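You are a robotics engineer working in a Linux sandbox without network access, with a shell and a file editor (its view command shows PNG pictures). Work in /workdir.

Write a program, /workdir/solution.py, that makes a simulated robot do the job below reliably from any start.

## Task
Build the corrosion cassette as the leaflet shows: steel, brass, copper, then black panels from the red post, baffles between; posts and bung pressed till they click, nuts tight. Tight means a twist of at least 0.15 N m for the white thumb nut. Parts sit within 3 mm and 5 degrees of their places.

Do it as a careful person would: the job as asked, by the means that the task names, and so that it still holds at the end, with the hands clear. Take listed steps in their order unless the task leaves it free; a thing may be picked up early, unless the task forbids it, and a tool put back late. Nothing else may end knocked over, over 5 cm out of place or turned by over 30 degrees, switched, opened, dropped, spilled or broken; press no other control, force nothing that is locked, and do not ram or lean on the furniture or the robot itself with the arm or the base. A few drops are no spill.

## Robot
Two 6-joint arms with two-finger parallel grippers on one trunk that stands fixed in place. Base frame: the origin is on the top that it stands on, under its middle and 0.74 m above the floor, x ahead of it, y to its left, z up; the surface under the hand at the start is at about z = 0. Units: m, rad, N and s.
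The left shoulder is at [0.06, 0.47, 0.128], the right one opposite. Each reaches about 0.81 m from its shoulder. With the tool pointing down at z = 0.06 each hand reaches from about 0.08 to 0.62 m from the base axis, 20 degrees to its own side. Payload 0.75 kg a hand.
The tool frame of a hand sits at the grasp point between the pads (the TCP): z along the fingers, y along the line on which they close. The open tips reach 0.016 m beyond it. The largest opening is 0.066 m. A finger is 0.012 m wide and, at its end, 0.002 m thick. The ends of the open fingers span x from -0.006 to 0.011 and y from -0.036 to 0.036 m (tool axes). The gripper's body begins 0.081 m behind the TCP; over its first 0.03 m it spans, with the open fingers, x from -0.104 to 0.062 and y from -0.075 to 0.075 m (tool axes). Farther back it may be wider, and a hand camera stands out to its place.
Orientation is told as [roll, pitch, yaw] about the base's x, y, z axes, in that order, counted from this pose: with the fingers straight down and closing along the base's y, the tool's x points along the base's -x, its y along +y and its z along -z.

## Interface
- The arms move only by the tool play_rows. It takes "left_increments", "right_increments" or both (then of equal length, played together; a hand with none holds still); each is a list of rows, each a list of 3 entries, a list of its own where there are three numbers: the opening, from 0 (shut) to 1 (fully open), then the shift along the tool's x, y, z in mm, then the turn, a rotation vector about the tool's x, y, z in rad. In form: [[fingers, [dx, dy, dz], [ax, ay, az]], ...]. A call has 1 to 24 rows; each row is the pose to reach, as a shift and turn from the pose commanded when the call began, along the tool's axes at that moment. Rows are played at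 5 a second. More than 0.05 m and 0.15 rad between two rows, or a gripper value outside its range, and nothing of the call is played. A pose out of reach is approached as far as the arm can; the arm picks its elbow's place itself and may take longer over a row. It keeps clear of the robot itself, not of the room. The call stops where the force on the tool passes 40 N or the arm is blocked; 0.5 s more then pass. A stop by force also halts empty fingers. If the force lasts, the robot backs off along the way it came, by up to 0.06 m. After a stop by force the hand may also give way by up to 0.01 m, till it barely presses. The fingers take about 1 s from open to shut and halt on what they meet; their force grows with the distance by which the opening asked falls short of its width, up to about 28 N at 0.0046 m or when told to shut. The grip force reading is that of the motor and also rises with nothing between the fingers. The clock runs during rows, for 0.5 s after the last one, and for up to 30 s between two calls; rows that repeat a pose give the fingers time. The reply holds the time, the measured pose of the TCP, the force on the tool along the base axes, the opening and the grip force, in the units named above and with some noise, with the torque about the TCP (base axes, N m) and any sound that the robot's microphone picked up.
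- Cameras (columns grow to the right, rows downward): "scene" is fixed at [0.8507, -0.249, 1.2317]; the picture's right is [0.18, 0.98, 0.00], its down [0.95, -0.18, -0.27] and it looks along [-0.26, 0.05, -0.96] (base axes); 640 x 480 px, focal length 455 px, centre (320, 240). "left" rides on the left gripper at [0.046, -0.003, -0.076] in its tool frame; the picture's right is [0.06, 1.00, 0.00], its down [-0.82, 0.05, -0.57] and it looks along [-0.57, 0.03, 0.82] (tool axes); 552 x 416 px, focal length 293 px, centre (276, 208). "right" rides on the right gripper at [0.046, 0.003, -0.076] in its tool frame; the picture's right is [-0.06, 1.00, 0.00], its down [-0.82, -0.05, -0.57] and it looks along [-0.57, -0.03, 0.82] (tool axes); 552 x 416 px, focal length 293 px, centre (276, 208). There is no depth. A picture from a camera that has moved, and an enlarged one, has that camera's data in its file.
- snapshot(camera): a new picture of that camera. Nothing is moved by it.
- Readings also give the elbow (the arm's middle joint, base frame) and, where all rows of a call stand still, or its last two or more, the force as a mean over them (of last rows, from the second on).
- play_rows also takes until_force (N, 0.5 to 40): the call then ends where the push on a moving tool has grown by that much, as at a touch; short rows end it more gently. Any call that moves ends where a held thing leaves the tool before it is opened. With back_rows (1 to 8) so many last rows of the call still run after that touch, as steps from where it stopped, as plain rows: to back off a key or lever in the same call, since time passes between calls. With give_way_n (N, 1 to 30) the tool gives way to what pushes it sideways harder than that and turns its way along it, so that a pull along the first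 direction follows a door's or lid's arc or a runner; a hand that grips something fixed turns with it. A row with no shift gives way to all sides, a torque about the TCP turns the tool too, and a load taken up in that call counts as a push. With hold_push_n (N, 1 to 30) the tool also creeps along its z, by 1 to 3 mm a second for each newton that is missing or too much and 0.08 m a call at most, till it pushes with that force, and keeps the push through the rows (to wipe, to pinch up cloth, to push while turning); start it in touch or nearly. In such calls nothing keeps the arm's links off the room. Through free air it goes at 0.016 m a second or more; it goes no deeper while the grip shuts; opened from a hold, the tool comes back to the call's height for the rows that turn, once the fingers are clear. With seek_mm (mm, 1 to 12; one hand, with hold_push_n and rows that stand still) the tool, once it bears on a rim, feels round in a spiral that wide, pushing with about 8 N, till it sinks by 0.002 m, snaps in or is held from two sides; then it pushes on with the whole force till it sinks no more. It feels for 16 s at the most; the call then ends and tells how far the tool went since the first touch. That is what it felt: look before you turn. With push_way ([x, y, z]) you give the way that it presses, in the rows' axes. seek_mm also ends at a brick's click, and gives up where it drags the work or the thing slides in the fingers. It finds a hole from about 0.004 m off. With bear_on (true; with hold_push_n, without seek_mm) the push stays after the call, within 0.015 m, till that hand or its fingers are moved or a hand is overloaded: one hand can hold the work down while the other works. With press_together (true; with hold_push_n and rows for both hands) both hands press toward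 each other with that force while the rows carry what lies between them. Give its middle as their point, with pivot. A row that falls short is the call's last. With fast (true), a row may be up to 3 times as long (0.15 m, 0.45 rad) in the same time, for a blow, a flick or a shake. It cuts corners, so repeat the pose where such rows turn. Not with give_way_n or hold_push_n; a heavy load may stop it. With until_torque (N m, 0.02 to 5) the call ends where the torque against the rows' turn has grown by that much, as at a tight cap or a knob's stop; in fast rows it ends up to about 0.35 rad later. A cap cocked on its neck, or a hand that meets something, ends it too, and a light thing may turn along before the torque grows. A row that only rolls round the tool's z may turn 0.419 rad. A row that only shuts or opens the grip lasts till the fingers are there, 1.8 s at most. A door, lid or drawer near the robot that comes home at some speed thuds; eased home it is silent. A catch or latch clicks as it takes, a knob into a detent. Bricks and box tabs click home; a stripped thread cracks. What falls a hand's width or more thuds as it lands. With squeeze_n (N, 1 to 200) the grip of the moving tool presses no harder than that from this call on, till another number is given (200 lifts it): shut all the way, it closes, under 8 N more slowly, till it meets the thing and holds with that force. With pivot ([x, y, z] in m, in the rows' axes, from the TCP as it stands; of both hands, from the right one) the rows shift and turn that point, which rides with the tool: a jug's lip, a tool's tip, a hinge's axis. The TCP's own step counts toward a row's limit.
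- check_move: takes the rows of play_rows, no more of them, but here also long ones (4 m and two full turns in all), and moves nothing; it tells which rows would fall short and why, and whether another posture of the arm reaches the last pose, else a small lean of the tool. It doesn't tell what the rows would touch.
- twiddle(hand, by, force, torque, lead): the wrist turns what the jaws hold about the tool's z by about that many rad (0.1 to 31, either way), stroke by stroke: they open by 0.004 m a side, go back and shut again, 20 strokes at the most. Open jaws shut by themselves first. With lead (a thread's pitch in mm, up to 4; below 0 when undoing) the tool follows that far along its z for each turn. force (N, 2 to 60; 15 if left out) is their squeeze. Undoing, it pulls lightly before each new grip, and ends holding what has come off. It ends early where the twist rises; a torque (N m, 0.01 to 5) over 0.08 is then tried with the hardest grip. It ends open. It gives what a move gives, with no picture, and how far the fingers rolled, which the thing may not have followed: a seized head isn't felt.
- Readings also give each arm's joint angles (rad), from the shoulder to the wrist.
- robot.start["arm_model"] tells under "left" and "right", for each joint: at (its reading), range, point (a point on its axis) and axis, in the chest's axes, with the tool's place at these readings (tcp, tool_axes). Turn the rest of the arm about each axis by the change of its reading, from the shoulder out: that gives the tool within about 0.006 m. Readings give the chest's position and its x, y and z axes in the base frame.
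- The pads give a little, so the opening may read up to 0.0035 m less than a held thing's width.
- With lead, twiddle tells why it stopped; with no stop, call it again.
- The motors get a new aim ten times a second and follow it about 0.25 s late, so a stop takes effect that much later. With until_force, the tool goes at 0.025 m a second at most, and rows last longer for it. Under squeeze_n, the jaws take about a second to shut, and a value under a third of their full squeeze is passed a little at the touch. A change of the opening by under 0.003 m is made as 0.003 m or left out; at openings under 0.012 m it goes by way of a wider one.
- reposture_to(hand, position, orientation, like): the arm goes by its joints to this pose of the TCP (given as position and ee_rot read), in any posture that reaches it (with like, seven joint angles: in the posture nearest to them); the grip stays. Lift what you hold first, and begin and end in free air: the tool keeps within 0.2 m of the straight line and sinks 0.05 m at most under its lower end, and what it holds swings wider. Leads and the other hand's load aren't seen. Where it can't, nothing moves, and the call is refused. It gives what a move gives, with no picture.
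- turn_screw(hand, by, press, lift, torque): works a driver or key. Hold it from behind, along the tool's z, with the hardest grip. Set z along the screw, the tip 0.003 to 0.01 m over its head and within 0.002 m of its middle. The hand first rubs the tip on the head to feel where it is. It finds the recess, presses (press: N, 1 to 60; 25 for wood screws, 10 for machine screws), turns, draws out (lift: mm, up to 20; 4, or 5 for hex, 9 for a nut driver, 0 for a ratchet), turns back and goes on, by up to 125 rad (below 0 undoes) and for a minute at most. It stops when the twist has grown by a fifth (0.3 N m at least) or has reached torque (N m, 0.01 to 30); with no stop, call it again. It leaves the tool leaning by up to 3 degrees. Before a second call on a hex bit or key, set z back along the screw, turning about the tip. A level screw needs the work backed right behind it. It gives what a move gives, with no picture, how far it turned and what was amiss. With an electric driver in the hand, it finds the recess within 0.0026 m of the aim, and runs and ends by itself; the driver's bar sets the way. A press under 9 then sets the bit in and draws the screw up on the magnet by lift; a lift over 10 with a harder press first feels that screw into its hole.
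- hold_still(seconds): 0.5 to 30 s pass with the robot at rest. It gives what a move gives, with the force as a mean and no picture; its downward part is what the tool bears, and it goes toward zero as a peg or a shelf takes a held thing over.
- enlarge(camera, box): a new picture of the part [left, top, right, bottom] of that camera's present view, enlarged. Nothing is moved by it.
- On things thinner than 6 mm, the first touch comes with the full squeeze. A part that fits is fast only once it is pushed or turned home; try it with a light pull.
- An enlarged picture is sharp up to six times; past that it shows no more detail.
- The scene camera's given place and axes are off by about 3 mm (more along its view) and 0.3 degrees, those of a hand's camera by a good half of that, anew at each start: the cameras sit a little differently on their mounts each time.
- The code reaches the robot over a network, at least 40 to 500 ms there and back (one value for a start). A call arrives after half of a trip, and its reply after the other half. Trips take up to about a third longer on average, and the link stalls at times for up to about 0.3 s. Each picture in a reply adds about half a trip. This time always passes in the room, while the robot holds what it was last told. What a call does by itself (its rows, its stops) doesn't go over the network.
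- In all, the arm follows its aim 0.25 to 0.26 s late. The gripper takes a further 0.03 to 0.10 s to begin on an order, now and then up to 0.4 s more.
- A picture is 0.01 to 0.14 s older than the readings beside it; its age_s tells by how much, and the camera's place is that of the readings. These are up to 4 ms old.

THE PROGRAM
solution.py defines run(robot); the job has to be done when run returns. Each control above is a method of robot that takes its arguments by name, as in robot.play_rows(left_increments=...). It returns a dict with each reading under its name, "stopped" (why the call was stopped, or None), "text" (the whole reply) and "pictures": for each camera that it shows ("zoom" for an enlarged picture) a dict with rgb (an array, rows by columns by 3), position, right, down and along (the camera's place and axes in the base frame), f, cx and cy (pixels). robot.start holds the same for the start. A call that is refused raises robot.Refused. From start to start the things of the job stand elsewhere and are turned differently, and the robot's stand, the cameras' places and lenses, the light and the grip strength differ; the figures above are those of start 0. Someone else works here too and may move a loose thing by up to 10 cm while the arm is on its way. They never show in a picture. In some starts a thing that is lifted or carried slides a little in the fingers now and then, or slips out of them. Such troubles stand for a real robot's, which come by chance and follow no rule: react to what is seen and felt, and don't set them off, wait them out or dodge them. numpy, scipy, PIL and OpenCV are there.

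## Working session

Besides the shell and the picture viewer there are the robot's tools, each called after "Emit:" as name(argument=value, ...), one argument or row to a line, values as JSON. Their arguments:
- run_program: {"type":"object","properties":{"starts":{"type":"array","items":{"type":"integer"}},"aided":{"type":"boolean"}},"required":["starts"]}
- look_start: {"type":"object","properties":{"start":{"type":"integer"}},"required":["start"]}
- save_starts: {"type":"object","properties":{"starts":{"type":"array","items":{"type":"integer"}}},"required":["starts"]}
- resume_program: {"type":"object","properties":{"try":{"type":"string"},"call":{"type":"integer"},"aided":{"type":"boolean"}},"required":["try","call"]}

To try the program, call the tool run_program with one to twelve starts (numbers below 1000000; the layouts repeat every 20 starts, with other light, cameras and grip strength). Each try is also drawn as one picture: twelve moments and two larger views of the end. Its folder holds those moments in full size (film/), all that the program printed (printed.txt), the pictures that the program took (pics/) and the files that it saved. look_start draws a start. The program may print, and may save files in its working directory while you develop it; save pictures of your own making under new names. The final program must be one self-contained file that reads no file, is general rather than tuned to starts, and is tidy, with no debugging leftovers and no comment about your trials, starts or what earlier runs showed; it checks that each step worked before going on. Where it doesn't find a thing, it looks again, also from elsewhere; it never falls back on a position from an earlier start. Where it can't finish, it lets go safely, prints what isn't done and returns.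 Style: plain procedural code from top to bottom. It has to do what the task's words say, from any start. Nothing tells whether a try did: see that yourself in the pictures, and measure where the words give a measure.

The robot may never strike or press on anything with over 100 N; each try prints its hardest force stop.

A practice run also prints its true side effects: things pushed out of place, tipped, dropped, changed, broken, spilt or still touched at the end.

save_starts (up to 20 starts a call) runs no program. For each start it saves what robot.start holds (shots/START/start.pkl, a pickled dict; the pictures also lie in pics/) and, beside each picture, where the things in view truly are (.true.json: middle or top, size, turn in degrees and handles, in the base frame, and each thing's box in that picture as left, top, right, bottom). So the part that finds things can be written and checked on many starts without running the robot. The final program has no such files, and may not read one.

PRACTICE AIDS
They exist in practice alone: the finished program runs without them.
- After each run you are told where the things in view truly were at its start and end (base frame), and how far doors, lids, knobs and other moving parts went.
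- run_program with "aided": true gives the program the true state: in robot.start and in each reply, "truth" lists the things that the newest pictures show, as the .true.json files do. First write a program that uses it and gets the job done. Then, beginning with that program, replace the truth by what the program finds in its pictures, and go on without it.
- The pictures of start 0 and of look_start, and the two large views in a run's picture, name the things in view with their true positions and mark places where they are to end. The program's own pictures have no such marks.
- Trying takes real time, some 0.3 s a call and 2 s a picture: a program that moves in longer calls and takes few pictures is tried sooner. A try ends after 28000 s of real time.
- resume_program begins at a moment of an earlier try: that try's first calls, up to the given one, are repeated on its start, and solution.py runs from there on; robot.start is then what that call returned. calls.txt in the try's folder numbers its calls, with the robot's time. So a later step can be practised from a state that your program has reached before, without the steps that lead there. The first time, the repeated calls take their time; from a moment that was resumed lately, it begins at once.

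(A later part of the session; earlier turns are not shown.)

```bash
cd /workdir/dev; cat p8_find.py
```

```text
# ---------------------------------------------------------------- finding things by their colours

TABLE = np.array([0.79, 0.765, 0.69])
COLOURS = dict(  # ranges of hue, saturation and value, once the table has been given its own colour
    red=(-12, 13, 0.4, 1, 0.2, 2), green=(105, 158, 0.2, 1, 0.15, 2), orange=(16, 38, 0.33, 1, 0.5, 2),
    blue=(200, 230, 0.28, 1, 0.2, 2), purple=(238, 310, 0.25, 1, 0.15, 2), teal=(165, 196, 0.24, 1, 0.25, 2),
    brass=(42, 66, 0.42, 1, 0.2, 2), copper=(10, 30, 0.45, 1, 0.1, 1), black=(0, 360, 0, 1, 0, 0.26),
    white=(0, 360, 0, 0.11, 0.6, 2), steel=(0, 360, 0, 0.35, 0.2, 2), grey=(0, 360, 0, 0.11, 0.2, 0.68),
    paper=(0, 360, 0, 0.07, 0.55, 2), table=(25, 70, 0.07, 0.25, 0.55, 2), dark=(0, 360, 0, 1, 0, 0.62))
WORK_AREA = np.array([(x, y, 0) for x in np.arange(0.2, 0.75, 0.02) for y in np.arange(-0.66, 0.67, 0.02)])


def survey():
    """The scene camera's view of the work area, put together from enlarged pictures."""
    zoom, tile = 3.2, np.array([200, 150])
    whole = take_picture("scene")
    rgb = cv2.resize(whole["rgb"], None, fx=zoom, fy=zoom, interpolation=cv2.INTER_CUBIC)
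    centre = (whole["centre"] + 0.5) * zoom - 0.5
    pixels = project(whole, WORK_AREA)
    pixels = pixels[inside(whole, pixels)]
    first = np.floor(pixels.min(0))
    for cell in np.unique((pixels - first) // (tile - 4), axis=0):
        part = take_picture("scene", first + cell * (tile - 4) + [0 * tile, tile])
        scale = zoom * whole["f"] / part["f"]
        warp = np.c_[scale * np.eye(2), centre - scale * part["centre"]]
        x0, y0, x1, y1 = np.r_[warp[:, 2], warp[:, 2] + scale * np.array(part["rgb"].shape[1::-1])].clip(0).astype(int)
        gain = rgb[y0:y1, x0:x1].mean((0, 1)) / part["rgb"].mean((0, 1))
        evened = (part["rgb"] * gain).clip(0, 255).astype(np.uint8)
        cv2.warpAffine(evened, warp, rgb.shape[1::-1], rgb, cv2.INTER_LINEAR, cv2.BORDER_TRANSPARENT)
    view = dict(whole, rgb=rgb, f=zoom * whole["f"], centre=centre)
    balance(view)
    return view


def balance(view):
    """Give a view its colours as hue, saturation and value, by the colour of the table in it."""
    points = WORK_AREA[inside(view, project(view, WORK_AREA)) & ((WORK_AREA - view["T"][:3, 3]) @ view["T"][:3, 2] > 0.05)]
    bare = ~hidden(points, view["T"][:3, 3], screens_for(view["camera"], ()), 5 * MM) & (points[:, 0] < 0.7)
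    colours = sample(view["rgb"], project(view, points[None, bare if bare.sum() > 10 else slice(None)]))[0]
    colours = colours[colours[:, 0] >= np.median(colours[:, 0]) * 0.85]
    white = np.median(colours, 0) / TABLE
    smooth = cv2.GaussianBlur(view["rgb"], (0, 0), 0.8)
    view["hsv"] = cv2.cvtColor((smooth / white).astype(np.float32), cv2.COLOR_RGB2HSV)
    view["masks"], view["scale"] = {}, view["f"] * MM / view["T"][2, 3] * -view["T"][2, 2]


def stands_out(view):
    """Where a view differs from its surroundings in tint or brightness."""
    small = cv2.resize(view["rgb"], None, fx=0.25, fy=0.25, interpolation=cv2.INTER_AREA)
    around = cv2.resize(cv2.medianBlur(small, 2 * int(view["f"] * 8 * MM) + 1), view["rgb"].shape[1::-1])
    red, green, blue = cv2.split(cv2.GaussianBlur(tone_of(view["rgb"]) - tone_of(around), (0, 0), 1.2))
    return (np.abs(blue - red) > 0.035) | (np.abs(green) > 0.13)


def mask_of(view, colour, blur=0):
    """Where a view shows a colour, blurred by about so many millimetres."""
    masks = view["masks"]
    if (colour, 0) not in masks:
        h0, h1, s0, s1, v0, v1 = COLOURS[colour]
        h, s, v = cv2.split(view["hsv"])
        mask = ((h - h0) % 360 <= h1 - h0) & (s >= s0) & (s <= s1) & (v >= v0) & (v <= v1)
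        masks[colour, 0] = (mask & stands_out(view) if colour in ("white", "steel", "grey") else mask).astype(np.float32)
    if (colour, blur) not in masks:
        masks[colour, blur] = cv2.GaussianBlur(masks[colour, 0], (0, 0), view["scale"] * blur)
    return masks[colour, blur]


def crop(view, points):
    """The part of a large view round these points."""
    pixels = project(refresh(view), points)
    x0, y0 = np.clip(pixels.min(0) - 80, 0, np.array(view["rgb"].shape[1::-1]) - 20).astype(int)
    x1, y1 = np.maximum(pixels.max(0) + 80, [x0 + 20, y0 + 20]).astype(int)
    rgb, hsv = view["rgb"][y0:y1, x0:x1], view["hsv"][y0:y1, x0:x1]
    return dict(view, rgb=rgb, hsv=hsv, tone=tone_of(rgb), blurred={}, masks={}, centre=view["centre"] - [x0, y0])


def likeness(view, pattern, frames, blur=0.7):
    """How well a pattern of (points, colour, weight) matches the view at each frame; at most one."""
    total = 0
    for points, colour, weight in pattern:
        pixels = project(view, apply(frames, points))
        total = total + weight * (sample(mask_of(view, colour, blur), pixels)[..., 0] * inside(view, pixels, 0)).mean(-1)
    return total / sum(weight for _, _, weight in pattern if weight > 0)


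def hunt(view, colour, points, rate, poses, size, rest=None, tumbled=False):
    """Search the work area for the frames that rate best, with some of the points on the colour. Best first."""
    rows, columns = np.nonzero(mask_of(view, colour)[::2, ::2] > 0.5)
    pixels = np.c_[columns, rows] * 2
    pixels = pixels[(np.abs(on_level(view, pixels, 0.01) - WORK_AREA.mean(0)) < [0.34, 0.72, 1]).all(1)]
    if not len(pixels):
        return []
    count = min(8000, 1000 + 3 * len(pixels)) * (1 + 2 * tumbled)
    frames = frame(about(Z, RANDOM.uniform(0, 2 * np.pi, count))) @ poses[RANDOM.integers(len(poses), size=count)]
    anchors = apply(frames, points[RANDOM.integers(len(points), size=count), None])[:, 0]
    pixels = pixels[RANDOM.integers(len(pixels), size=count)]
    for _ in range(3 if rest else 1):
        frames[:, :2, 3] = (on_level(view, pixels, anchors[:, 2:] + frames[:, 2:3, 3]) - anchors)[:, :2]
        frames = rest(frames) if rest else frames
    stages = ((0, 200), (16, 120), (12, 80), (10, 60), (8, 40), (6, 30), (5, 30), (4, 30), (3, 30), (2, 30), (1, 30))
    for step, keep in np.repeat(stages, 1 + 2 * tumbled, 0):
        tries = np.repeat(frames[:, None], 20 if step else 1, 1)
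        noise = RANDOM.normal(size=tries.shape[:2] + (6,)) * step * MM * RANDOM.choice([0.3, 1], tries.shape[:2] + (6,))
        noise[:, 0], noise[..., 2:5] = 0, noise[..., 2:5] * tumbled
        tries[..., :3, :3] = rot(noise[..., 3:].reshape(-1, 3) / size).reshape(tries.shape[:2] + (3, 3)) @ tries[..., :3, :3]
        tries[..., :3, 3] += noise[..., :3] * [1, 1, 0] + noise[..., 2:3] * unit(view["T"][:3, 3] - tries[..., :3, 3])
        tries = rest(tries) if rest and not tumbled else tries
        blur = 0.7 if 0 < step < 4 else 2 if 0 < step < 8 else min(6, round(size * 150))
        scores = rate(tries.reshape(-1, 4, 4), blur).reshape(tries.shape[:2])
        frames, scores = tries[np.arange(len(tries)), scores.argmax(1)], scores.max(1)
        order = np.argsort(-scores)
        cells = np.c_[frames[order, :2, 3] // max(0.7 * size, 0.025), np.rint(frames[order, :2, :2].reshape(-1, 4) * 1.2)]
        order = order[np.sort(np.unique(cells, axis=0, return_index=True)[1])][:keep * (1 + 2 * tumbled)]
        frames, scores = frames[order], scores[order]
    return list(zip(frames, scores))


def patch(xs, ys, zs):
    return np.array([(x, y, z) for x in xs for y in ys for z in zs]) * MM


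def set_fixture(name, form, view, pattern, size):
    """Find one of the large things that stand flat on the table; of its likely places the edges decide."""
    hits, fits = hunt(view, pattern[0][1], pattern[0][0], lambda T, blur: likeness(view, pattern, T, blur), np.eye(4)[None], size), []
    middle = form["bounds"][0].mean(0) * [1, 1, 0]
    for T in [T @ frame(turn(Z, spin), middle) @ frame(p=-middle) for T, _ in hits[:3] for spin in (0, 180)]:
        T, _, share, _ = fit([crop(view, apply(T, form["corners"]))], [(form, np.eye(4))], T,
                             upright_doubt(T, [5, 5, 0.1], [0.02, 0.02, 2]), things([name]))
        fits.append((likeness(view, pattern, T[None])[0] + 0.5 * share, T))
    score, T = max(fits + [(0.55, np.eye(4))], key=lambda pair: pair[0])
    if score > 0.55:
        set_node(name, T, upright_doubt(T, [8, 8, 0.15], [0.03, 0.03, 2]), form=form)
        NODES[name]["known"] = bool(measure(name, crop(view, corners_of(name)), 0.35))
    return is_known(name)


def find_fixtures(view):
    """Find the base by its rings, the two boards by their colours and the leaflet by its paper."""
    base = [(ring_points(13.4, 18, -148) * MM, "red", 1), (ring_points(13.4, 18, 148) * MM, "green", 1),
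            (ring_points(9.4, 18, -80, -48) * MM, "orange", 1), (patch(range(-120, 121, 30), (-55, 0, 55), [18]), "table", -1)]
    rim = np.r_[patch((-88, 88), range(-120, 190, 20), [6]), patch(range(-80, 81, 20), (188,), [6])]
    beyond = np.r_[patch((-104, 104), range(-120, 190, 20), [0]), patch(range(-80, 81, 20), (-146, 204), [0])]
    rack = [(rim, "teal", 2), (beyond, "teal", -2), (patch((18, 30, 42), [152], (30, 42)), "purple", 0.7),
            (patch(range(-75, -10, 15), (135, 155, 175), [6]), "teal", 1), (patch((-63, -21, 21, 63), (-85, -65), [55]), "teal", -1)]
    board = [(patch([x], [y], range(28, 85, 6)), colour, 1) for (x, y), colour in zip(CUPS, ("red", "green"))]
    board += [(patch(range(-135, 136, 15), (-6, 6), [26]), "table", -1), (patch(range(-135, 136, 15), (-6, 6), [26]), "blue", -1)]
    border = np.r_[patch([0], (-205, 205), range(10, 290, 20)), patch([0], range(-200, 201, 20), (6, 292))]
    beyond = np.r_[patch([0], (-220, 220), range(10, 200, 20)), patch([0], range(-200, 201, 20), (-14,))]
    leaflet = [(apply(SHEET, border), "paper", 2), (apply(SHEET, beyond), "table", 1),
               (apply(SHEET, patch([0], range(45, 190, 20), (25, 40, 55))), "dark", 1)]
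    wanted = (("base", BASE, base, 0.15), ("rack", RACK, rack, 0.15), ("board", BOARD, board, 0.1), ("leaflet", LEAFLET, leaflet, 0.2))
    return all([is_known(name) or set_fixture(name, form, view, pattern, size) for name, form, pattern, size in wanted])


def is_known(name):
    return NODES.get(name, {}).get("known", False)


def add_part(name, kind, colour, parent=None, T=np.eye(4), spread=doubt(1, 1)):
    set_node(name, T, spread, parent, kind=KINDS[kind], form=KINDS[kind]["form"], colour=colour, known=bool(parent))


def let_rest(points, frames):
    """Lower or raise frames of a body until it rests on what is there."""
    points = apply(frames, points)
    return moved(frames, (relief_at(points)[..., 0] * MM - points[..., 2]).max(-1)[..., None] * Z)


def without_known(view, colour):
    """The view with a colour wiped where the leaflet, an arm or a known thing of that colour stands."""
    mask = mask_of(view, colour).copy()
    others = [name for name, node in NODES.items() if node.get("colour") != colour and name != "leaflet"]
    outlines = [apply(T, body["corners"]) for form, T in screens_for(view["camera"], others) for body in form["solids"]]
    for ring, x, y in (("red", -148, 0), ("green", 148, 0), ("orange", -80, -48)):
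        if ring == colour:
            outlines.append(apply(where("base"), ring_points(17 if y == 0 else 12, 18, x, y) * MM))
    for corners in outlines:
        if apply(inv(view["T"]), corners)[:, 2].min() > 0:
            hull = cv2.convexHull(np.rint(project(view, corners)).astype(np.int32))
            cv2.fillConvexPoly(mask, hull, 0)
            cv2.polylines(mask, [hull], True, 0, 5)
    return dict(view, masks={(colour, 0): mask})


def fills_outline(view, colour, points, frames, blur=0.7):
    """How well a colour fills the outline of a body at each frame, and stops there."""
    pixels = project(view, apply(frames, points))
    ways = ring_points(1, 0, n=20)[:, :2]
    rim = np.take_along_axis(pixels, (pixels @ ways.T).argmax(1)[..., None], 1)
    rim = np.concatenate([rim, (rim + np.roll(rim, 1, 1)) / 2], 1)
    out = np.r_[ways, unit(ways + np.roll(ways, 1, 0))] * MM * view["f"] / np.linalg.norm(
        frames[:, None, :3, 3:] - view["T"][:3, 3:], axis=2)
    body, within, beyond = (sample(mask_of(view, colour, blur), p)[..., 0].mean(1)
                            for p in (pixels, rim - 1.5 * out, rim + (1.5 + blur) * out))
    return (body + within) / 2 - 1.2 * beyond


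def likely_frames(name, view):
    """Where a part may lie, in any of its ways, best first. Its colour tells where to look, its edges decide."""
    kind, colour = NODES[name]["kind"], NODES[name]["colour"]
    wiped, hits, fits = without_known(refresh(view), colour), [], []
    for pose in kind["rests"]:
        found = hunt(wiped, colour, kind["hull"], lambda T, blur: fills_outline(wiped, colour, kind["hull"], T, blur), pose[None],
                     kind["size"], lambda T: let_rest(kind["hull"], T))
        spots = np.array([apply(T, kind["middle"]) for T, _ in found])
        hits += [hit for k, hit in enumerate(found) if (np.linalg.norm(spots[:k] - spots[k], axis=1) > 0.03).all()][:4]
    for T, score in hits:
        middle, part = apply(T, kind["middle"]), crop(view, apply(T, kind["hull"]))
        for spin in (0, 180) if score > max(0.2, max(score for _, score in hits) - 0.25) else ():
            guess = frame(turn(Z, spin), middle) @ moved(T, -middle)
            spread = upright_doubt(guess, [2, 2, 1.5], np.degrees(np.array([1.5, 1.5, 3]) * MM / kind["size"]).clip(1, 7))
            guess, _, share, count = fit([part], [(kind["form"], np.eye(4))], guess, spread, things(), most=900)
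            fits.append((fills_outline(wiped, colour, kind["hull"], guess[None])[0], count * (share - 0.55), count, guess, spread))
    longest = max([entry[2] for entry in fits] + [1])
    return [entry[3:] for entry in sorted(fits, key=lambda entry: -entry[0] - 1.5 * entry[1] / longest)]


def backdrop(view):
    """For each pixel, the nearest known surface point (in the camera's axes) and the number of the thing that it belongs to."""
    size = view["rgb"].shape[1::-1]
    rays = np.dstack([(np.dstack(np.meshgrid(*map(np.arange, size))) - view["centre"]) / view["f"], np.ones(size[::-1])])
    depth = view["T"][2, 3] / np.maximum(-rays @ view["T"][2, :3], 1e-3)
    owner = np.zeros(depth.shape, int)
    for k, (form, T) in enumerate(screens_for(view["camera"], ()), 1):
        C = inv(view["T"]) @ T
        for body in form["solids"]:
            pixels = project(view, apply(T, body["corners"]))
            (x0, y0), (x1, y1) = np.clip([pixels.min(0), pixels.max(0) + 1], 0, size).astype(int)
            normals = body["planes"][:, :3] @ C[:3, :3].T
            rate = rays[y0:y1, x0:x1] @ normals.T + 1e-15
            t = (normals @ C[:3, 3] - body["planes"][:, 3]) / rate
            enter = np.where(rate < 0, t, 0).max(-1)
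            hit = (enter < np.where(rate > 0, t, np.inf).min(-1)) & (enter < depth[y0:y1, x0:x1])
            depth[y0:y1, x0:x1][hit], owner[y0:y1, x0:x1][hit] = enter[hit], k
    return (rays * depth[..., None]).astype(np.float32), owner


def oddness(view, owner):
    """How much each pixel differs in tint or brightness from the others of its owner, from zero to one."""
    tone = np.log(cv2.GaussianBlur(view["rgb"].astype(np.float32), (0, 0), 1) + 4)
    light = tone.mean(2)
    tint, odd = tone - light[..., None], np.zeros_like(light)
    for on in (owner == k for k in np.unique(owner)):
        usual, lighter = np.median(tint[on], 0), light[on] - np.median(light[on])
        shade = 1 + 12 * usual.std()
        odd[on] = np.max([(tint[on] - usual).std(1) / (0.04 + 0.35 * usual.std()) - 0.6,
                          lighter / 0.2 / shade - 0.5, -lighter / 0.45 / shade - 0.3], 0).clip(0, 1)
    return cv2.morphologyEx(odd, cv2.MORPH_OPEN, np.ones((3, 3), np.uint8))


def note_clutter(view):
    """Keep where the first survey shows labels, the table's edge or the room, so that they are not taken for parts later."""
    owner = backdrop(refresh(view))[1]
    table = (mask_of(view, "table", 1) > 0.5) | (view["hsv"][..., 2] > 0.72)
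    strange = np.where(owner == 0, ~table, oddness(view, owner) > 0.7).astype(np.uint8)
    broad = cv2.morphologyEx(strange, cv2.MORPH_OPEN, np.ones((int(3.5 * view["scale"]) + 2,) * 2, np.uint8))
    ROOM["clutter"] = dict(T=view["T"], f=view["f"], centre=view["centre"], mask=cv2.dilate(broad, np.ones((7, 7), np.uint8)))


def unexplained(view, colour):
    """The view marked where it differs from the things that are known, the more so where it shows a colour."""
    points, owner = backdrop(refresh(view))
    clean = sample(ROOM["clutter"]["mask"], project(ROOM["clutter"], apply(view["T"], points)))[..., 0] == 0
    plain = cv2.GaussianBlur((view["hsv"][..., 1] < 0.4).astype(np.float32), (0, 0), 1) if COLOURS[colour][2] == 0 else 0
    marks = clean * oddness(view, np.where(clean, owner, -1)) * np.maximum(0.3 + 0.4 * plain, mask_of(view, colour, 0.5))
    return without_known(dict(view, masks={(colour, 0): marks}, depth=clean * points[..., 2]), colour)


def covers(view, colour, points, frames, blur):
    """How well the marks of a view fill the outline of a body at each frame and stop there, and how much of it the view shows."""
    room = apply(frames, points)
    spots = np.concatenate([project(view, room), apply(inv(view["T"]), room)[..., 2:]], -1)
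    rim = np.take_along_axis(spots, (spots @ ring_points(1, 0, n=12).T).argmax(1)[..., None], 1)
    sides = np.roll(rim, -1, 1) - rim
    out = (sides[..., [1, 0, 2]] * [1, -1, 0]).repeat(4, 1)
    rim = (rim[:, :, None] + np.linspace(0.125, 0.875, 4)[:, None] * sides[:, :, None]).reshape(out.shape)
    lengths, pixel = np.linalg.norm(out, axis=-1) + 1e-9, MM * view["f"] / rim[..., 2:].clip(0.03)
    area = (rim * out).sum((1, 2)) / 8 / (pixel.mean((1, 2)) * np.ptp(points, axis=0).max() / MM) ** 2

    def marks(at):
        seen = inside(view, at[..., :2], 0) & (sample(view["depth"], at[..., :2])[..., 0] > at[..., 2] - 3 * MM)
        return seen * sample(mask_of(view, colour, blur), at[..., :2])[..., 0], seen

    body, seen = marks(spots)
    edge = marks(rim - 1.2 * pixel * unit(out))[0] - 2.4 * marks(rim + (1.2 + blur) * pixel * unit(out))[0]
    weight = area.clip(1e-3, 1) ** 0.25 * (spots[..., 2].min(1) > 0.03)
    return weight * (body.mean(1) + np.average(edge, 1, lengths)) / 2, weight * seen.mean(1)


def unrest(points, frames):
    """By how much a body at each frame floats above what is there or sinks into it."""
    points = apply(frames, points)
    gaps = points[..., 2] - relief_at(points)[..., 0] * MM
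    return gaps.min(-1).clip(0) - 2 * gaps.clip(-0.01, 0).mean(-1) - 2 * points[..., 2].min(-1).clip(None, 0)


def fallen_score(name, views, frames, blur=0.7):
    """How well a part at each frame accounts for the marks in the views, and rests on what is there."""
    kind, colour = NODES[name]["kind"], NODES[name]["colour"]
    painted = kind["hull"][kind["hull"][:, 2] < 70 * MM]
    match, seen = np.mean([covers(view, colour, painted, frames, blur) for view in views], 0)
    return 1.3 * match / (seen + 0.5) - 8 * unrest(kind["hull"], frames)


def fallen_frames(name, views, tumbled=True):
    """Where a part may have come to lie, stand or lean, by the marks in the views. Best first."""
    kind, count = NODES[name]["kind"], 3000
    points, back = kind["hull"] - kind["middle"], frame(p=-kind["middle"])
    poses = np.r_[kind["rests"], [np.eye(4)]][RANDOM.integers(len(kind["rests"]) + 1, size=count)]
    poses = poses @ frame(rot(RANDOM.normal(size=(count, 3)) * RANDOM.choice([0, 0.3, 1.5], (count, 1)) * tumbled))
    hits = hunt(views[0], NODES[name]["colour"], points, lambda T, blur: fallen_score(name, views, T @ back, blur), poses,
                kind["size"], lambda T: let_rest(points, T), tumbled)
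    return [(T @ back, score) for T, score in hits]


def least_turned(kind, T, before):
    """Of the frames in which a part looks the same, the one that is most upright and turned least from how it was."""
    return min(T @ kind["alike"], key=lambda F: np.linalg.norm(rotvec(before[:3, :3].T @ F[:3, :3])) - 1.5 * F[2, 2])


def best_fallen(name, views):
    """The frame of a fallen part on which the marks and the edges in several views agree best, and its score."""
    kind, source = NODES[name]["kind"], NODES[name].get("source", where(name))
    near = doubt(2, np.clip(np.degrees(3 * MM / kind["size"]), 1.5, 8))
    hits = fallen_frames(name, views, False)[:4]
    for k in range(len(views)):
        hits += fallen_frames(name, views[k:] + views[:k])[:5]
    guesses = [(T, near) for T, _ in hits] + [(source, doubt(size, size * 0.6)) for size in (3, 8, 8)]
    if kind is KINDS["panel"]:
        guesses += [(source @ shift(0, y, 0), 2 * near) for y in range(-24, 25, 8)]
        guesses += [(source @ shift(0, 0, 14) @ frame(turn(Y, lean)), 4 * near) for lean in (-40, 40)]
    screens, fits = things(), []
    for T, spread in guesses:
        T, _, share, count = fit(views, [(kind["form"], np.eye(4))], least_turned(kind, T, where(name)), spread, screens, most=900)
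        usual = 0.08 * (np.abs(T[2, :3]).max() > 0.995) - angle(T[:3, 2], where(name)[:3, 2]) / 1200
        fits.append((T, fallen_score(name, views, T[None])[0] + usual, share, count))
    frames, scores, shares, counts = (np.array(column) for column in zip(*fits))
    seen = counts / (np.percentile(counts, 90) + 1)
    scores += (shares - 0.55) * np.interp(seen, [0, 0.4, 1], [0, 1.1, 1.8])
    FITS[:]=sorted([(scores[k],k,fits[k][1],0,counts[k],frames[k],shares[k]) for k in range(len(fits))],key=lambda e:-e[0])
    return scores.max(), frames[scores.argmax()]


def search_round(name, view, points):
    """Search where the scene view shows some points, and from two other sides with a free hand's camera."""
    node, spot = NODES[name], points.mean(0)
    views, lines = [crop(view, np.r_[points, spot + patch((-50, 50), (-50, 50), [0])])], [unit(view["T"][:3, 3] - spot)]
    hands = [hand for hand in HANDS if not ARM[hand]["holds"]]
    for hand in sorted(hands, key=lambda hand: np.linalg.norm(ARM[hand]["shoulder"] - spot)):
        while len(views) < 3:
            set_fingers(hand, FULL_OPENING)
            side = turn(Z, RANDOM.uniform(0, 360)) @ X
            if not aim_camera(hand, [points], max(0.2, 1.8 * node["kind"]["size"]), lambda ways: ways @ side / 2
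                              + 8 * np.abs((ways @ np.transpose(lines)).max(1) - 0.7) + 3 * np.abs(ways[:, 2] - 0.75)):
                break
            close = take_picture(hand)
            measure_fixtures(close)
            balance(refresh(close))
            views.append(dict(unexplained(close, node["colour"]), screens=finger_things(hand)))
            lines.append(unit(close["T"][:3, 3] - spot))
        rest(hand)
    return best_fallen(name, views[1:] + [unexplained(views[0], node["colour"])])


def find_fallen(name, view):
    """Search for a part that has fallen or been moved: first where the scene view suggests, then where it came from."""
    node, kind = NODES[name], NODES[name]["kind"]
    map_room()
    hits = fallen_frames(name, [unexplained(view, node["colour"])])
    hits.sort(key=lambda hit: 0.6 * np.linalg.norm((hit[0] - where(name))[:2, 3]) - hit[1])
    frames = [T for T, _ in hits[:1]] + [node.get("source", where(name))] + [T for T, _ in hits[1:]]
    tried, best = [], (0.4, None)
    while frames and best[0] < 0.8 and len(tried) < 4:
        points = apply(frames.pop(0), kind["hull"])
        if all(np.linalg.norm(points.mean(0) - spot) > 0.04 for spot in tried):
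            tried.append(points.mean(0))
            score, T = search_round(name, view, points)
            if np.linalg.norm(apply(T, kind["middle"]) - tried[-1]) < 0.06:
                best = max(best, (score, T), key=lambda pair: pair[0])
            elif score > 0.3:
                frames.insert(0, T)
    if best[1] is not None:
        set_node(name, inv(where("scene lens")) @ best[1], doubt(1.2, 3), "scene lens", known=True)
        attach(name, None)


def find_loose(name, view):
    """Search the whole work area for a part, and check the find in an enlarged picture."""
    NODES[name]["known"] = False
    map_room()
    for guess, spread in likely_frames(name, view)[:2]:
        set_node(name, inv(where("scene lens")) @ guess, spread, "scene lens")
        if measure(name, picture_of("scene", corners_of(name)), 0.6, doubt(8, 3)):
            attach(name, None)
            NODES[name]["known"] = True
            break
    return NODES[name]["known"]


PANEL_LOOKS = dict(steel=(170, 0.2, 0.33), brass=(54, 0.68, 0.47), copper=(20, 0.78, 0.22), black=(174, 0.17, 0.11),
                   white=(75, 0.08, 0.72))
PANEL_ORDER = ("steel", "steel", "white", "brass", "brass", "white", "copper", "copper", "white", "black", "black")


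def colour_code(hsv):
    hue, saturation, value = np.moveaxis(np.asarray(hsv, float), -1, 0)
    return np.stack([saturation * np.cos(np.radians(hue)) / 0.14, saturation * np.sin(np.radians(hue)) / 0.14,
                     np.log(value + 0.02) / 0.33], -1)


def note_colour(name, view):
    """Keep the colour that a panel shows in a view, and whether its edges are there."""
    eye, T = refresh(view)["T"][:3, 3], where(name)
    points = apply(T, patch([1.5 * np.sign(apply(inv(T), eye)[0])], range(-20, 21, 5), range(25, 56, 5)))
    points = points[inside(view, project(view, points)) & ~hidden(points, eye, screens_for(view["camera"], [name]), 2 * MM)]
    if len(points) > 5:
        x, y = np.rint(project(view, points)).astype(int).T
        weight = len(points) * (unit(eye - T[:3, 3]) @ T[:3, 0]) ** 2 + 0.01
        NODES[name]["looks"].append((np.median(colour_code(view["hsv"][y, x]), 0), weight))
    found = try_fit(name, crop(view, corners_of(name)))
    NODES[name]["shares"].append((found["share"], found["count"] + 0.01))


def sort_panels(view):
    """Give the kit's eleven colours to the slots of the rack that match them best; one slot is empty."""
    names = [f"panel {k}" for k in range(len(RACK_SLOTS))]
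    costs = np.zeros((len(names), len(names)))
    for row, name in zip(costs, names):
        note_colour(name, view)
        code, there = (np.average([value for value, _ in notes], 0, [weight for _, weight in notes])
                       for notes in (NODES[name]["looks"], NODES[name]["shares"]))
        row[:-1] = [np.linalg.norm(code - colour_code(PANEL_LOOKS[colour])) ** 1.5 for colour in PANEL_ORDER]
        row[-1] = 40 * there
    for name, column in zip(names, linear_sum_assignment(costs)[1]):
        NODES[name].update(colour=(*PANEL_ORDER, None)[column], known=column < len(PANEL_ORDER))


def find_parts(view):
    """Note the parts that stand in their holders, and search for those that lie loose."""
    leaning = doubt([0.4, 1.5, 0.1], [0.5, 1.5, 0.7])
    for k, (x, y) in enumerate(RACK_SLOTS):
        add_part(f"panel {k}", "panel", None, "rack", shift(x, y, 6), leaning)
        NODES[f"panel {k}"].update(looks=[(np.zeros(3), 1e-6)], shares=[])
    sort_panels(view)
    add_part("tag", "tag", "purple", "rack", shift(30, 152, 6), doubt([0.7, 0.4, 0.1], [1.5, 0.5, 0.7]))
    add_part("keeper", "keeper", "grey", "board", shift(0, 0, 14), doubt([1.5, 1.5, 0.2], [0.3, 0.1, 0.5]))
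    for colour, (x, y) in zip(("red", "green"), CUPS):
        add_part(colour + " post", "post", colour, "board", shift(x, y, 20), doubt([0.5, 0.5, 0.2], [1, 1, 3]))
    for name in ("keeper", "red post", "green post", "tag"):
        NODES[name]["known"] = measure(name, crop(view, corners_of(name)), 0.45) is not False
    for name, colour in (("rail 1", "blue"), ("rail 2", "blue"), ("nut 1", "white"), ("nut 2", "white"), ("bung", "orange")):
        add_part(name, name.split()[0], colour)
        find_loose(name, view)


def get_bearings(hand):
    """A few looks from different sides tell how an arm truly stands against its readings."""
    own, sure = ("board" if hand == "left" else "rack"), False
    learn_lens(hand)
    for name, azimuth in (("base", 130), (own, 70), (own, 250), ("base", 60), (own, 0), ("base", 180)):
        way = turn(Z, SIDE[hand] * azimuth) @ unit([1, 0, 1.1])
        plate = apply(where(name), NODES[name]["form"]["solids"][0]["corners"]) + 0.01 * Z
        plate = (plate + plate.mean(0)) / 2
        if not aim_camera(hand, [plate], 0.28, lambda ways: 6 * (1 - ways @ way), list(NODES)):
            continue
        view = take_picture(hand)
        if not sure:
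            parts = [(form, inv(where("base")) @ T) for form, T in things(["leaflet"])]
            found = try_fit("base", view, parts=parts, screens=finger_things(hand))
            if found["share"] < 0.55 or found["count"] < 100:
                continue
            believe(found, doubt(1.5, 0.5))
        sure = any([measure(other, view) for other in ("base", own, "keeper", "rail 1", "rail 2") if is_known(other)])
        if sure and name == "rack":
            balance(view)
            sort_panels(view)
    return sure


def take_stock():
    """Move both arms out of the view, find everything, and let each arm get its bearings."""
    for hand in HANDS:
        lifted = joints(hand) + [0, -0.25, 0.1, 0, 0, 0]
        play(hand, in_rows(hand, np.array([joints(hand), lifted, resting_posture(hand)])))
    for _ in range(3):
        view = survey()
        if find_fixtures(view):
            break
    else:
        raise Trouble("the base, the boards or the leaflet cannot be seen")
    find_parts(view)
    map_room()
    for hand in HANDS:
        if not (get_bearings(hand) or get_bearings(hand)):
            raise Trouble(f"the {hand} camera does not show the work")
        rest(hand)
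    note_clutter(view)
```

```bash
cd /workdir/dev; cat p6_room.py p6t_travel.py p7_look.py
```

```text
# ---------------------------------------------------------------- the room: what stands where, and how much space is left

GRID_CORNER, GRID_SIZE = np.array([-0.05, -0.8]), (900, 1600)
REACHES = np.array([0, 1, 2, 3, 5, 7, 10, 14, 20, 28, 38, 50, 65, 85], np.int16)
ROOM = {}
FINGER_SKINS = [np.r_[near[near[:, 2] > -20 * MM], far[far[:, 2] <= -20 * MM]]
                for near, far in ((skin(finger, 6), skin(finger, 14)) for finger in FINGERS)]
GRIPPER_SKIN = skin(GRIPPER, 17)
GRIPPER_WAKE = np.concatenate([points[gap_to(GRIPPER, points) > 6 * MM] for back in (20, 45) for points in [GRIPPER_SKIN - back * MM * Z]])
GIRTHS = np.r_[np.full(11, 0.032), np.full(4, 0.04)]


def things(but=(), held=True):
    """The shapes and frames of everything that is known to be there."""
    return [(node["form"], where(name)) for name, node in NODES.items()
            if node.get("known") and name not in but and (held or node["parent"] not in HANDS)]


def finger_things(hand, forms=FINGERS):
    return [(form, where(hand) @ frame(p=side * ARM[hand]["width"] / 2 * Y)) for form, side in zip(forms, (-1, 1))]


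def arm_things(hand):
    _, elbow, wrist, _ = chain(hand, joints(hand))
    ends = ((ARM[hand]["shoulder"], elbow), (elbow, wrist))
    return (finger_things(hand) + [(GRIPPER, where(hand))]
            + [(form, frame(swing(Z, b - a), a)) for form, (a, b) in zip(LINKS, ends)])


def map_room(but=()):
    """Draw the heights of all that stands still, and the greatest height within each of several reaches."""
    heights = np.zeros(GRID_SIZE, np.int16)
    for form, T in things(but, held=False) + [(FOOT, frame(p=ARM[hand]["shoulder"] * [1, 1, 0])) for hand in HANDS]:
        for body in form["solids"]:
            corners = (apply(T, body["corners"])[:, :2] - GRID_CORNER) / MM
            low, high = np.clip([np.floor(corners.min(0)), np.ceil(corners.max(0)) + 1], 0, GRID_SIZE).astype(int)
            cells = np.stack(np.mgrid[low[0]:high[0], low[1]:high[1]], -1) * MM + GRID_CORNER
            normals = body["planes"][:, :3] @ T[:3, :3].T + 1e-9 * Z
            limits = (normals @ T[:3, 3] - body["planes"][:, 3] - cells @ normals[:, :2].T) / normals[:, 2]
            top, bottom = limits[..., normals[:, 2] > 0].min(-1), limits[..., normals[:, 2] < 0].max(-1)
            patch = heights[low[0]:high[0], low[1]:high[1]]
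            patch[:] = np.maximum(patch, np.where(top > bottom, np.rint(top / MM), 0))
    layers = [heights]
    for reach in range(1, REACHES[-1] + 1):
        heights = cv2.dilate(heights, cv2.getStructuringElement(cv2.MORPH_RECT if reach % 2 else cv2.MORPH_CROSS, (3, 3)))
        if reach in REACHES:
            layers.append(heights)
    ROOM["relief"] = np.stack(layers, -1).reshape(-1, len(REACHES))


def relief_at(points):
    cells = np.clip(np.rint((points[..., :2] - GRID_CORNER) / MM).astype(np.int32), 0, np.subtract(GRID_SIZE, 1))
    return ROOM["relief"].take(cells[..., 0] * GRID_SIZE[1] + cells[..., 1], 0)


def room_at(points):
    """About how far each point is from all that stands still; below zero it is inside."""
    above = np.rint(points[..., 2:] / MM).astype(np.int16) - relief_at(points)
    return np.minimum(above, REACHES).max(-1) * MM


def hand_points(opening, wake=False):
    """Points on a hand, in its tool frame, and the room that each needs round it; its wake is where it comes from."""
    fingers = [points + side * min(opening, FULL_OPENING) / 2 * Y for points, side in zip(FINGER_SKINS, (-1, 1))]
    points = np.concatenate(fingers + [GRIPPER_SKIN] + [GRIPPER_WAKE] * wake)
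    return points, np.interp(points[:, 2], [-0.085, -0.055, -0.02], [10 * MM, 4 * MM, 0])


def link_points(hand, q):
    """The middles of balls, of the sizes in GIRTHS, that cover an arm's links."""
    _, elbow, wrist, axes = chain(hand, q)
    shoulder = ARM[hand]["shoulder"]
    return np.stack([shoulder + s * (elbow - shoulder) for s in np.linspace(0.4, 1, 5)]
                    + [elbow + side * 0.027 * axes[2] for side in (-1, 1)]
                    + [elbow + s * (wrist - elbow) for s in np.linspace(0.125, 1, 8)], -2)


def link_room(links):
    above = (links[..., 2:] / MM - relief_at(links)).clip(0, REACHES[-1])
    return (np.hypot(above, 0.87 * REACHES).min(-1) * MM - GIRTHS).min(-1, initial=1)


def load_points(hand):
    """The same as hand_points for the hand as it is now, with what it holds."""
    points, needs = hand_points(max(ARM[hand]["width"], ARM[hand]["opening"]))
    if ARM[hand]["holds"]:
        node = NODES[ARM[hand]["holds"]]
        more = apply(node["T"], node["kind"]["skin"])
        points, needs = np.r_[points, more], np.r_[needs, np.zeros(len(more))]
    return points, needs


def room_for(hand, q, alone=False):
    """The least room round an arm and its load, the other arm included, at each set of joint angles."""
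    points, needs = load_points(hand)
    links, other = link_points(hand, q), OTHER[hand]
    points = apply(tool_at(hand, q), points)
    room = np.concatenate([np.minimum(room_at(points), 0.78 - np.abs(points[..., 1])), np.ones(links.shape[:-1])], -1)
    points = np.concatenate([points, links], -2)
    for cloud, radius in () if alone else ((apply(where(other), load_points(other)[0]), 3 * MM),
                                           (link_points(other, joints(other)), 0.04)):
        near = ((points > cloud.min(0) - 0.11) & (points < cloud.max(0) + 0.11)).all(-1)
        room[near] = np.minimum(room[near], cKDTree(cloud).query(points[near], distance_upper_bound=radius + 0.07)[0] - radius)
    return np.minimum((room - np.r_[needs, GIRTHS]).min(-1), link_room(links))


# ---------------------------------------------------------------- getting about

def strain(q):
    """What a posture costs: an elbow near straight is clumsy, and so is any joint near its end."""
    near_end = np.delete(np.minimum(q - LOWEST, HIGHEST - q), 2, -1).min(-1)
    cost = np.interp(q[..., 2], [0.33, 0.5, 0.7, 1.0], [6, 2.5, 0.8, 0]) + np.interp(near_end, [0, 0.2], [1.5, 0])
    return np.where(leeway(q) < 0, np.inf, cost)


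def resting_posture(hand):
    return np.array([SIDE[hand] * 0.45, -0.3, 2.0, 0, 1.3, 0])


def shortfall(hand, corners):
    """How much room a way through joint space lacks; little is asked for near its ends."""
    path = in_rows(hand, np.array(corners), 0.6)
    path = np.r_[[corners[0]], path]
    room = room_for(hand, path)
    gone = np.r_[0, np.cumsum(np.linalg.norm(np.diff(tool_at(hand, path)[:, :3, 3], axis=0), axis=1))]
    wanted = np.minimum(np.minimum(room[0] + 0.25 * gone, room[-1] + 0.25 * (gone[-1] - gone)) - 3 * MM, 25 * MM)
    return (wanted - room).max()


def route_to(hand, goal):
    """The shortest way with room enough: straight, lifted at either end, or drawn in on the way."""
    start, up, routes = joints(hand), np.eye(6)[1], []
    for first in (0, 0.1, 0.2, 0.35, 0.55):
        for last in (0, 0.1, 0.2, 0.35, 0.55):
            a, b = start - first * up, goal - last * up
            routes.append([start, a, b, goal])
            if first == last:
                routes += [[start, a, (a + b) / 2 + np.array([0, -1, 1, 0, 0, 0]) * tuck, b, goal] for tuck in (0.3, 0.7)]
                routes += [[start, a, np.r_[p[:k], q[k:]], b, goal] for p, q in ((a, b), (b, a)) for k in (1, 3)]
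    routes = [route for route in routes if leeway(np.array(route)).min() >= min(leeway(start), leeway(goal), 0) - 0.05]
    routes.sort(key=lambda route: np.linalg.norm(np.diff(route, axis=0) * [1, 1, 0.7, 0.3, 0.3, 0.2], axis=1).sum())
    best = (np.inf, None)
    for route in routes:
        best = min(best, (shortfall(hand, route), route), key=lambda pair: pair[0])
        if best[0] <= 0:
            break
    return best


def travel(hand, goal, make_way=True):
    """Go to a posture round everything; the other arm makes way if it has to."""
    other = OTHER[hand]
    for _ in range(3):
        if make_way and room_for(hand, goal[None], alone=True)[0] > room_for(hand, goal[None])[0] < 15 * MM:
            rest(other)
        lack, route = route_to(hand, goal)
        if lack > 5 * MM and make_way and np.abs(joints(other) - resting_posture(other)).max() > 0.1:
            rest(other)
            lack, route = route_to(hand, goal)
        if lack > 18 * MM:
            raise Trouble(f"no free way for the {hand} arm")
        if not play(hand, in_rows(hand, np.array(route))):
            return
    raise Trouble(f"the {hand} arm is held up on its way")


def rest(hand):
    if np.abs(joints(hand) - resting_posture(hand)).max() > 0.05:
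        travel(hand, resting_posture(hand), False)


# ---------------------------------------------------------------- measuring with the cameras

def plain_view(camera):
    """The whole field of a camera as it stands, without taking a picture."""
    picture = LINK["first pictures"][camera]
    return dict(rgb=picture["rgb"], T=where(camera + " lens"), f=picture["f"],
                centre=np.array([picture["cx"], picture["cy"]]) - 0.5)


def take_picture(camera, corners=None):
    """A new picture, enlarged to hold the given pixels of the whole field."""
    size = np.array(plain_view(camera)["rgb"].shape[1::-1])
    low, high = (0 * size, size) if corners is None else (corners.min(0).clip(0, size), corners.max(0).clip(0, size))
    half = max(1 / 6, ((high - low) / size).max()) * size / 2
    if half[0] > 0.45 * size[0]:
        picture = call("snapshot", camera=camera)["pictures"][camera]
    else:
        middle = np.clip((low + high) / 2, half, size - half)
        edges = np.rint(np.r_[middle - half, middle + half]).astype(int).tolist()
        picture = call("enlarge", camera=camera, box=edges)["pictures"]["zoom"]
    creep = np.eye(4) if camera == "scene" else inv(ARM[camera]["read"] @ ARM[camera]["mount"]) @ camera_frame(picture)
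    return dict(view_of(picture, where(camera + " lens") @ creep), camera=camera, creep=creep)


def picture_of(camera, points, margin=0.012):
    around = (points[:, None] + margin * np.r_[np.eye(3), -np.eye(3)]).reshape(-1, 3)
    return take_picture(camera, project(plain_view(camera), around))


def screens_for(camera, but):
    """All that may hide something from a camera."""
    out = things(but)
    for hand in HANDS:
        out += finger_things(hand) if hand == camera else arm_things(hand)
    return out


def group_of(name):
    """A thing's own shape with the parts that sit fast on it."""
    names = [other for other, node in NODES.items() if node["parent"] == name and node.get("fast")]
    return [name] + names, [(NODES[name]["form"], np.eye(4))] + [(NODES[n]["form"], NODES[n]["T"]) for n in names]


def refresh(view):
    """Give a view the place of its camera as it is now believed to be."""
    view["T"] = where(view["camera"] + " lens") @ view["creep"]
    return view


def try_fit(name, view, spread=0, parts=None, screens=None):
    """Fit a thing to a picture without believing it yet."""
    lens = refresh(view)["camera"] + " lens"
    names, parts = ([name], parts) if parts else group_of(name)
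    prior = 2 * spread_against(name, lens) + doubt(0.5, 0.2) + spread
    screens = screens_for(view["camera"], names) if screens is None else screens
    T, information, share, count = fit([view], parts, where(name), prior, screens)
    step = step_of(inv(where(name)) @ T)
    return dict(name=name, lens=lens, T=T, step=step, information=information, share=share, count=count,
                pull=(information + np.linalg.inv(prior)) @ step)


def believe(found, floor=doubt(0.12, 0.08)):
    """Take a fit into the belief; no picture is trusted to better than about a tenth of a millimetre."""
    soften = np.linalg.inv(np.eye(6) + found["information"] @ floor)
    learn(sway_against(found["name"], found["lens"]), soften @ found["information"], soften @ found["pull"])


def measure(name, view, least=None, stray=None):
    """Measure a thing in a picture: True if it is there, False if not, None if it is out of sight.

    If it fits badly where it should be, it is looked for as far off as it may have strayed or the arm may have bent."""
    bent = 5 * FLEX * (view["camera"] in HANDS and NODES[name]["parent"] != view["camera"])
    found = try_fit(name, view)
    least = least or (0.5 if NODES[name]["form"] is NUT else 0.7)
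    if found["count"] < 25:
        return None
    for size in (0.1, 1) if stray is not None else ():
        if found["share"] < least + 0.15:
            farther = try_fit(name, view, size * (stray + bent))
            if farther["count"] > 0.5 * found["count"] and farther["share"] > max(least, found["share"]) + 0.06 + 4 / found["count"]:
                loosen(name, size * stray)
                loosen(view["camera"] if bent.any() else name, size * bent)
                found = farther
    if found["share"] >= least:
        believe(found)
    return found["share"] >= least


def corners_of(name):
    return apply(where(name), NODES[name]["form"]["corners"])


def learn_lens(hand):
    """The open fingertips show where the lens sits on its hand."""
    parts = [(form, inv(where(hand)) @ T) for form, T in finger_things(hand, FINGERTIPS)]
    found = try_fit(hand, take_picture(hand), parts=parts, screens=[])
    if found["share"] > 0.75:
        believe(found)


def sight(hand, tool, groups, screens):
    """How much of each group of points a hand's camera would see from a tool frame; the worst seen counts most."""
    view = dict(plain_view(hand), T=tool @ NODES[hand + " lens"]["T"])
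    own = [(form, tool @ inv(where(hand)) @ T) for form, T in finger_things(hand)]
    points = np.concatenate(groups)
    seen = inside(view, project(view, points), 15) & ((points - view["T"][:3, 3]) @ view["T"][:3, 2] > 0.03)
    seen[seen] = ~hidden(points[seen], view["T"][:3, 3], own, 3 * MM)
    seen[seen] = ~hidden(points[seen], view["T"][:3, 3], screens)
    shares = [part.mean() for part in np.split(seen, np.cumsum([len(group) for group in groups])[:-1])]
    return (np.min(shares) + np.mean(shares)) / 2


def aim_camera(hand, groups, distance, liking, but=(), content=0.0):
    """Bring a hand's camera to where it sees the groups of points well, from a direction that it likes.

    It stays where it is if that costs less than it is content with, or about as little as any other place."""
    count, target = 5000, np.mean([group.mean(0) for group in groups], 0)
    ways = unit(RANDOM.normal(size=(count, 3)))
    ways[:, 2] = np.abs(ways[:, 2])
    sideways = unit(np.cross(ways, RANDOM.normal(size=(count, 3))))
    R = np.stack([sideways, np.cross(-ways, sideways), -ways], -1) @ about(X, RANDOM.uniform(-0.4, 0.05, count))
    cameras = frame(R, target + ways * distance * RANDOM.uniform(0.8, 2, (count, 1)))
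    tools = np.r_[where(hand)[None], cameras @ inv(NODES[hand + " lens"]["T"])]
    q = joints_to(hand, tools)
    eyes = (tools @ NODES[hand + " lens"]["T"])[:, :3, 3] - target
    costs = 0.5 * strain(q) + 3 * np.abs(np.log(np.linalg.norm(eyes, axis=1) / distance)) + liking(unit(eyes))
    costs[1:] += 0.7 + 0.3 * np.linalg.norm(q[1:] - q[0], axis=1)
    order = np.r_[0, np.argsort(costs[1:])[:900] + 1]
    order = order[np.isfinite(costs[order])]
    screens, best = things(but) + arm_things(OTHER[hand]), (np.inf, None)
    for batch in np.array_split(order, 45):
        if len(batch) and costs[batch].min() < best[0]:
            for k in batch[room_for(hand, q[batch]) > np.where(batch, 30 * MM, 20 * MM)]:
                cost = costs[k] + 8 * (1 - sight(hand, tools[k], groups, screens)) if costs[k] < best[0] else np.inf
                best = min(best, (cost - 100 * (k == 0 and cost < content), k), key=lambda pair: pair[0])
    if best[1]:
        travel(hand, q[best[1]], False)
    return best[1] is not None
```

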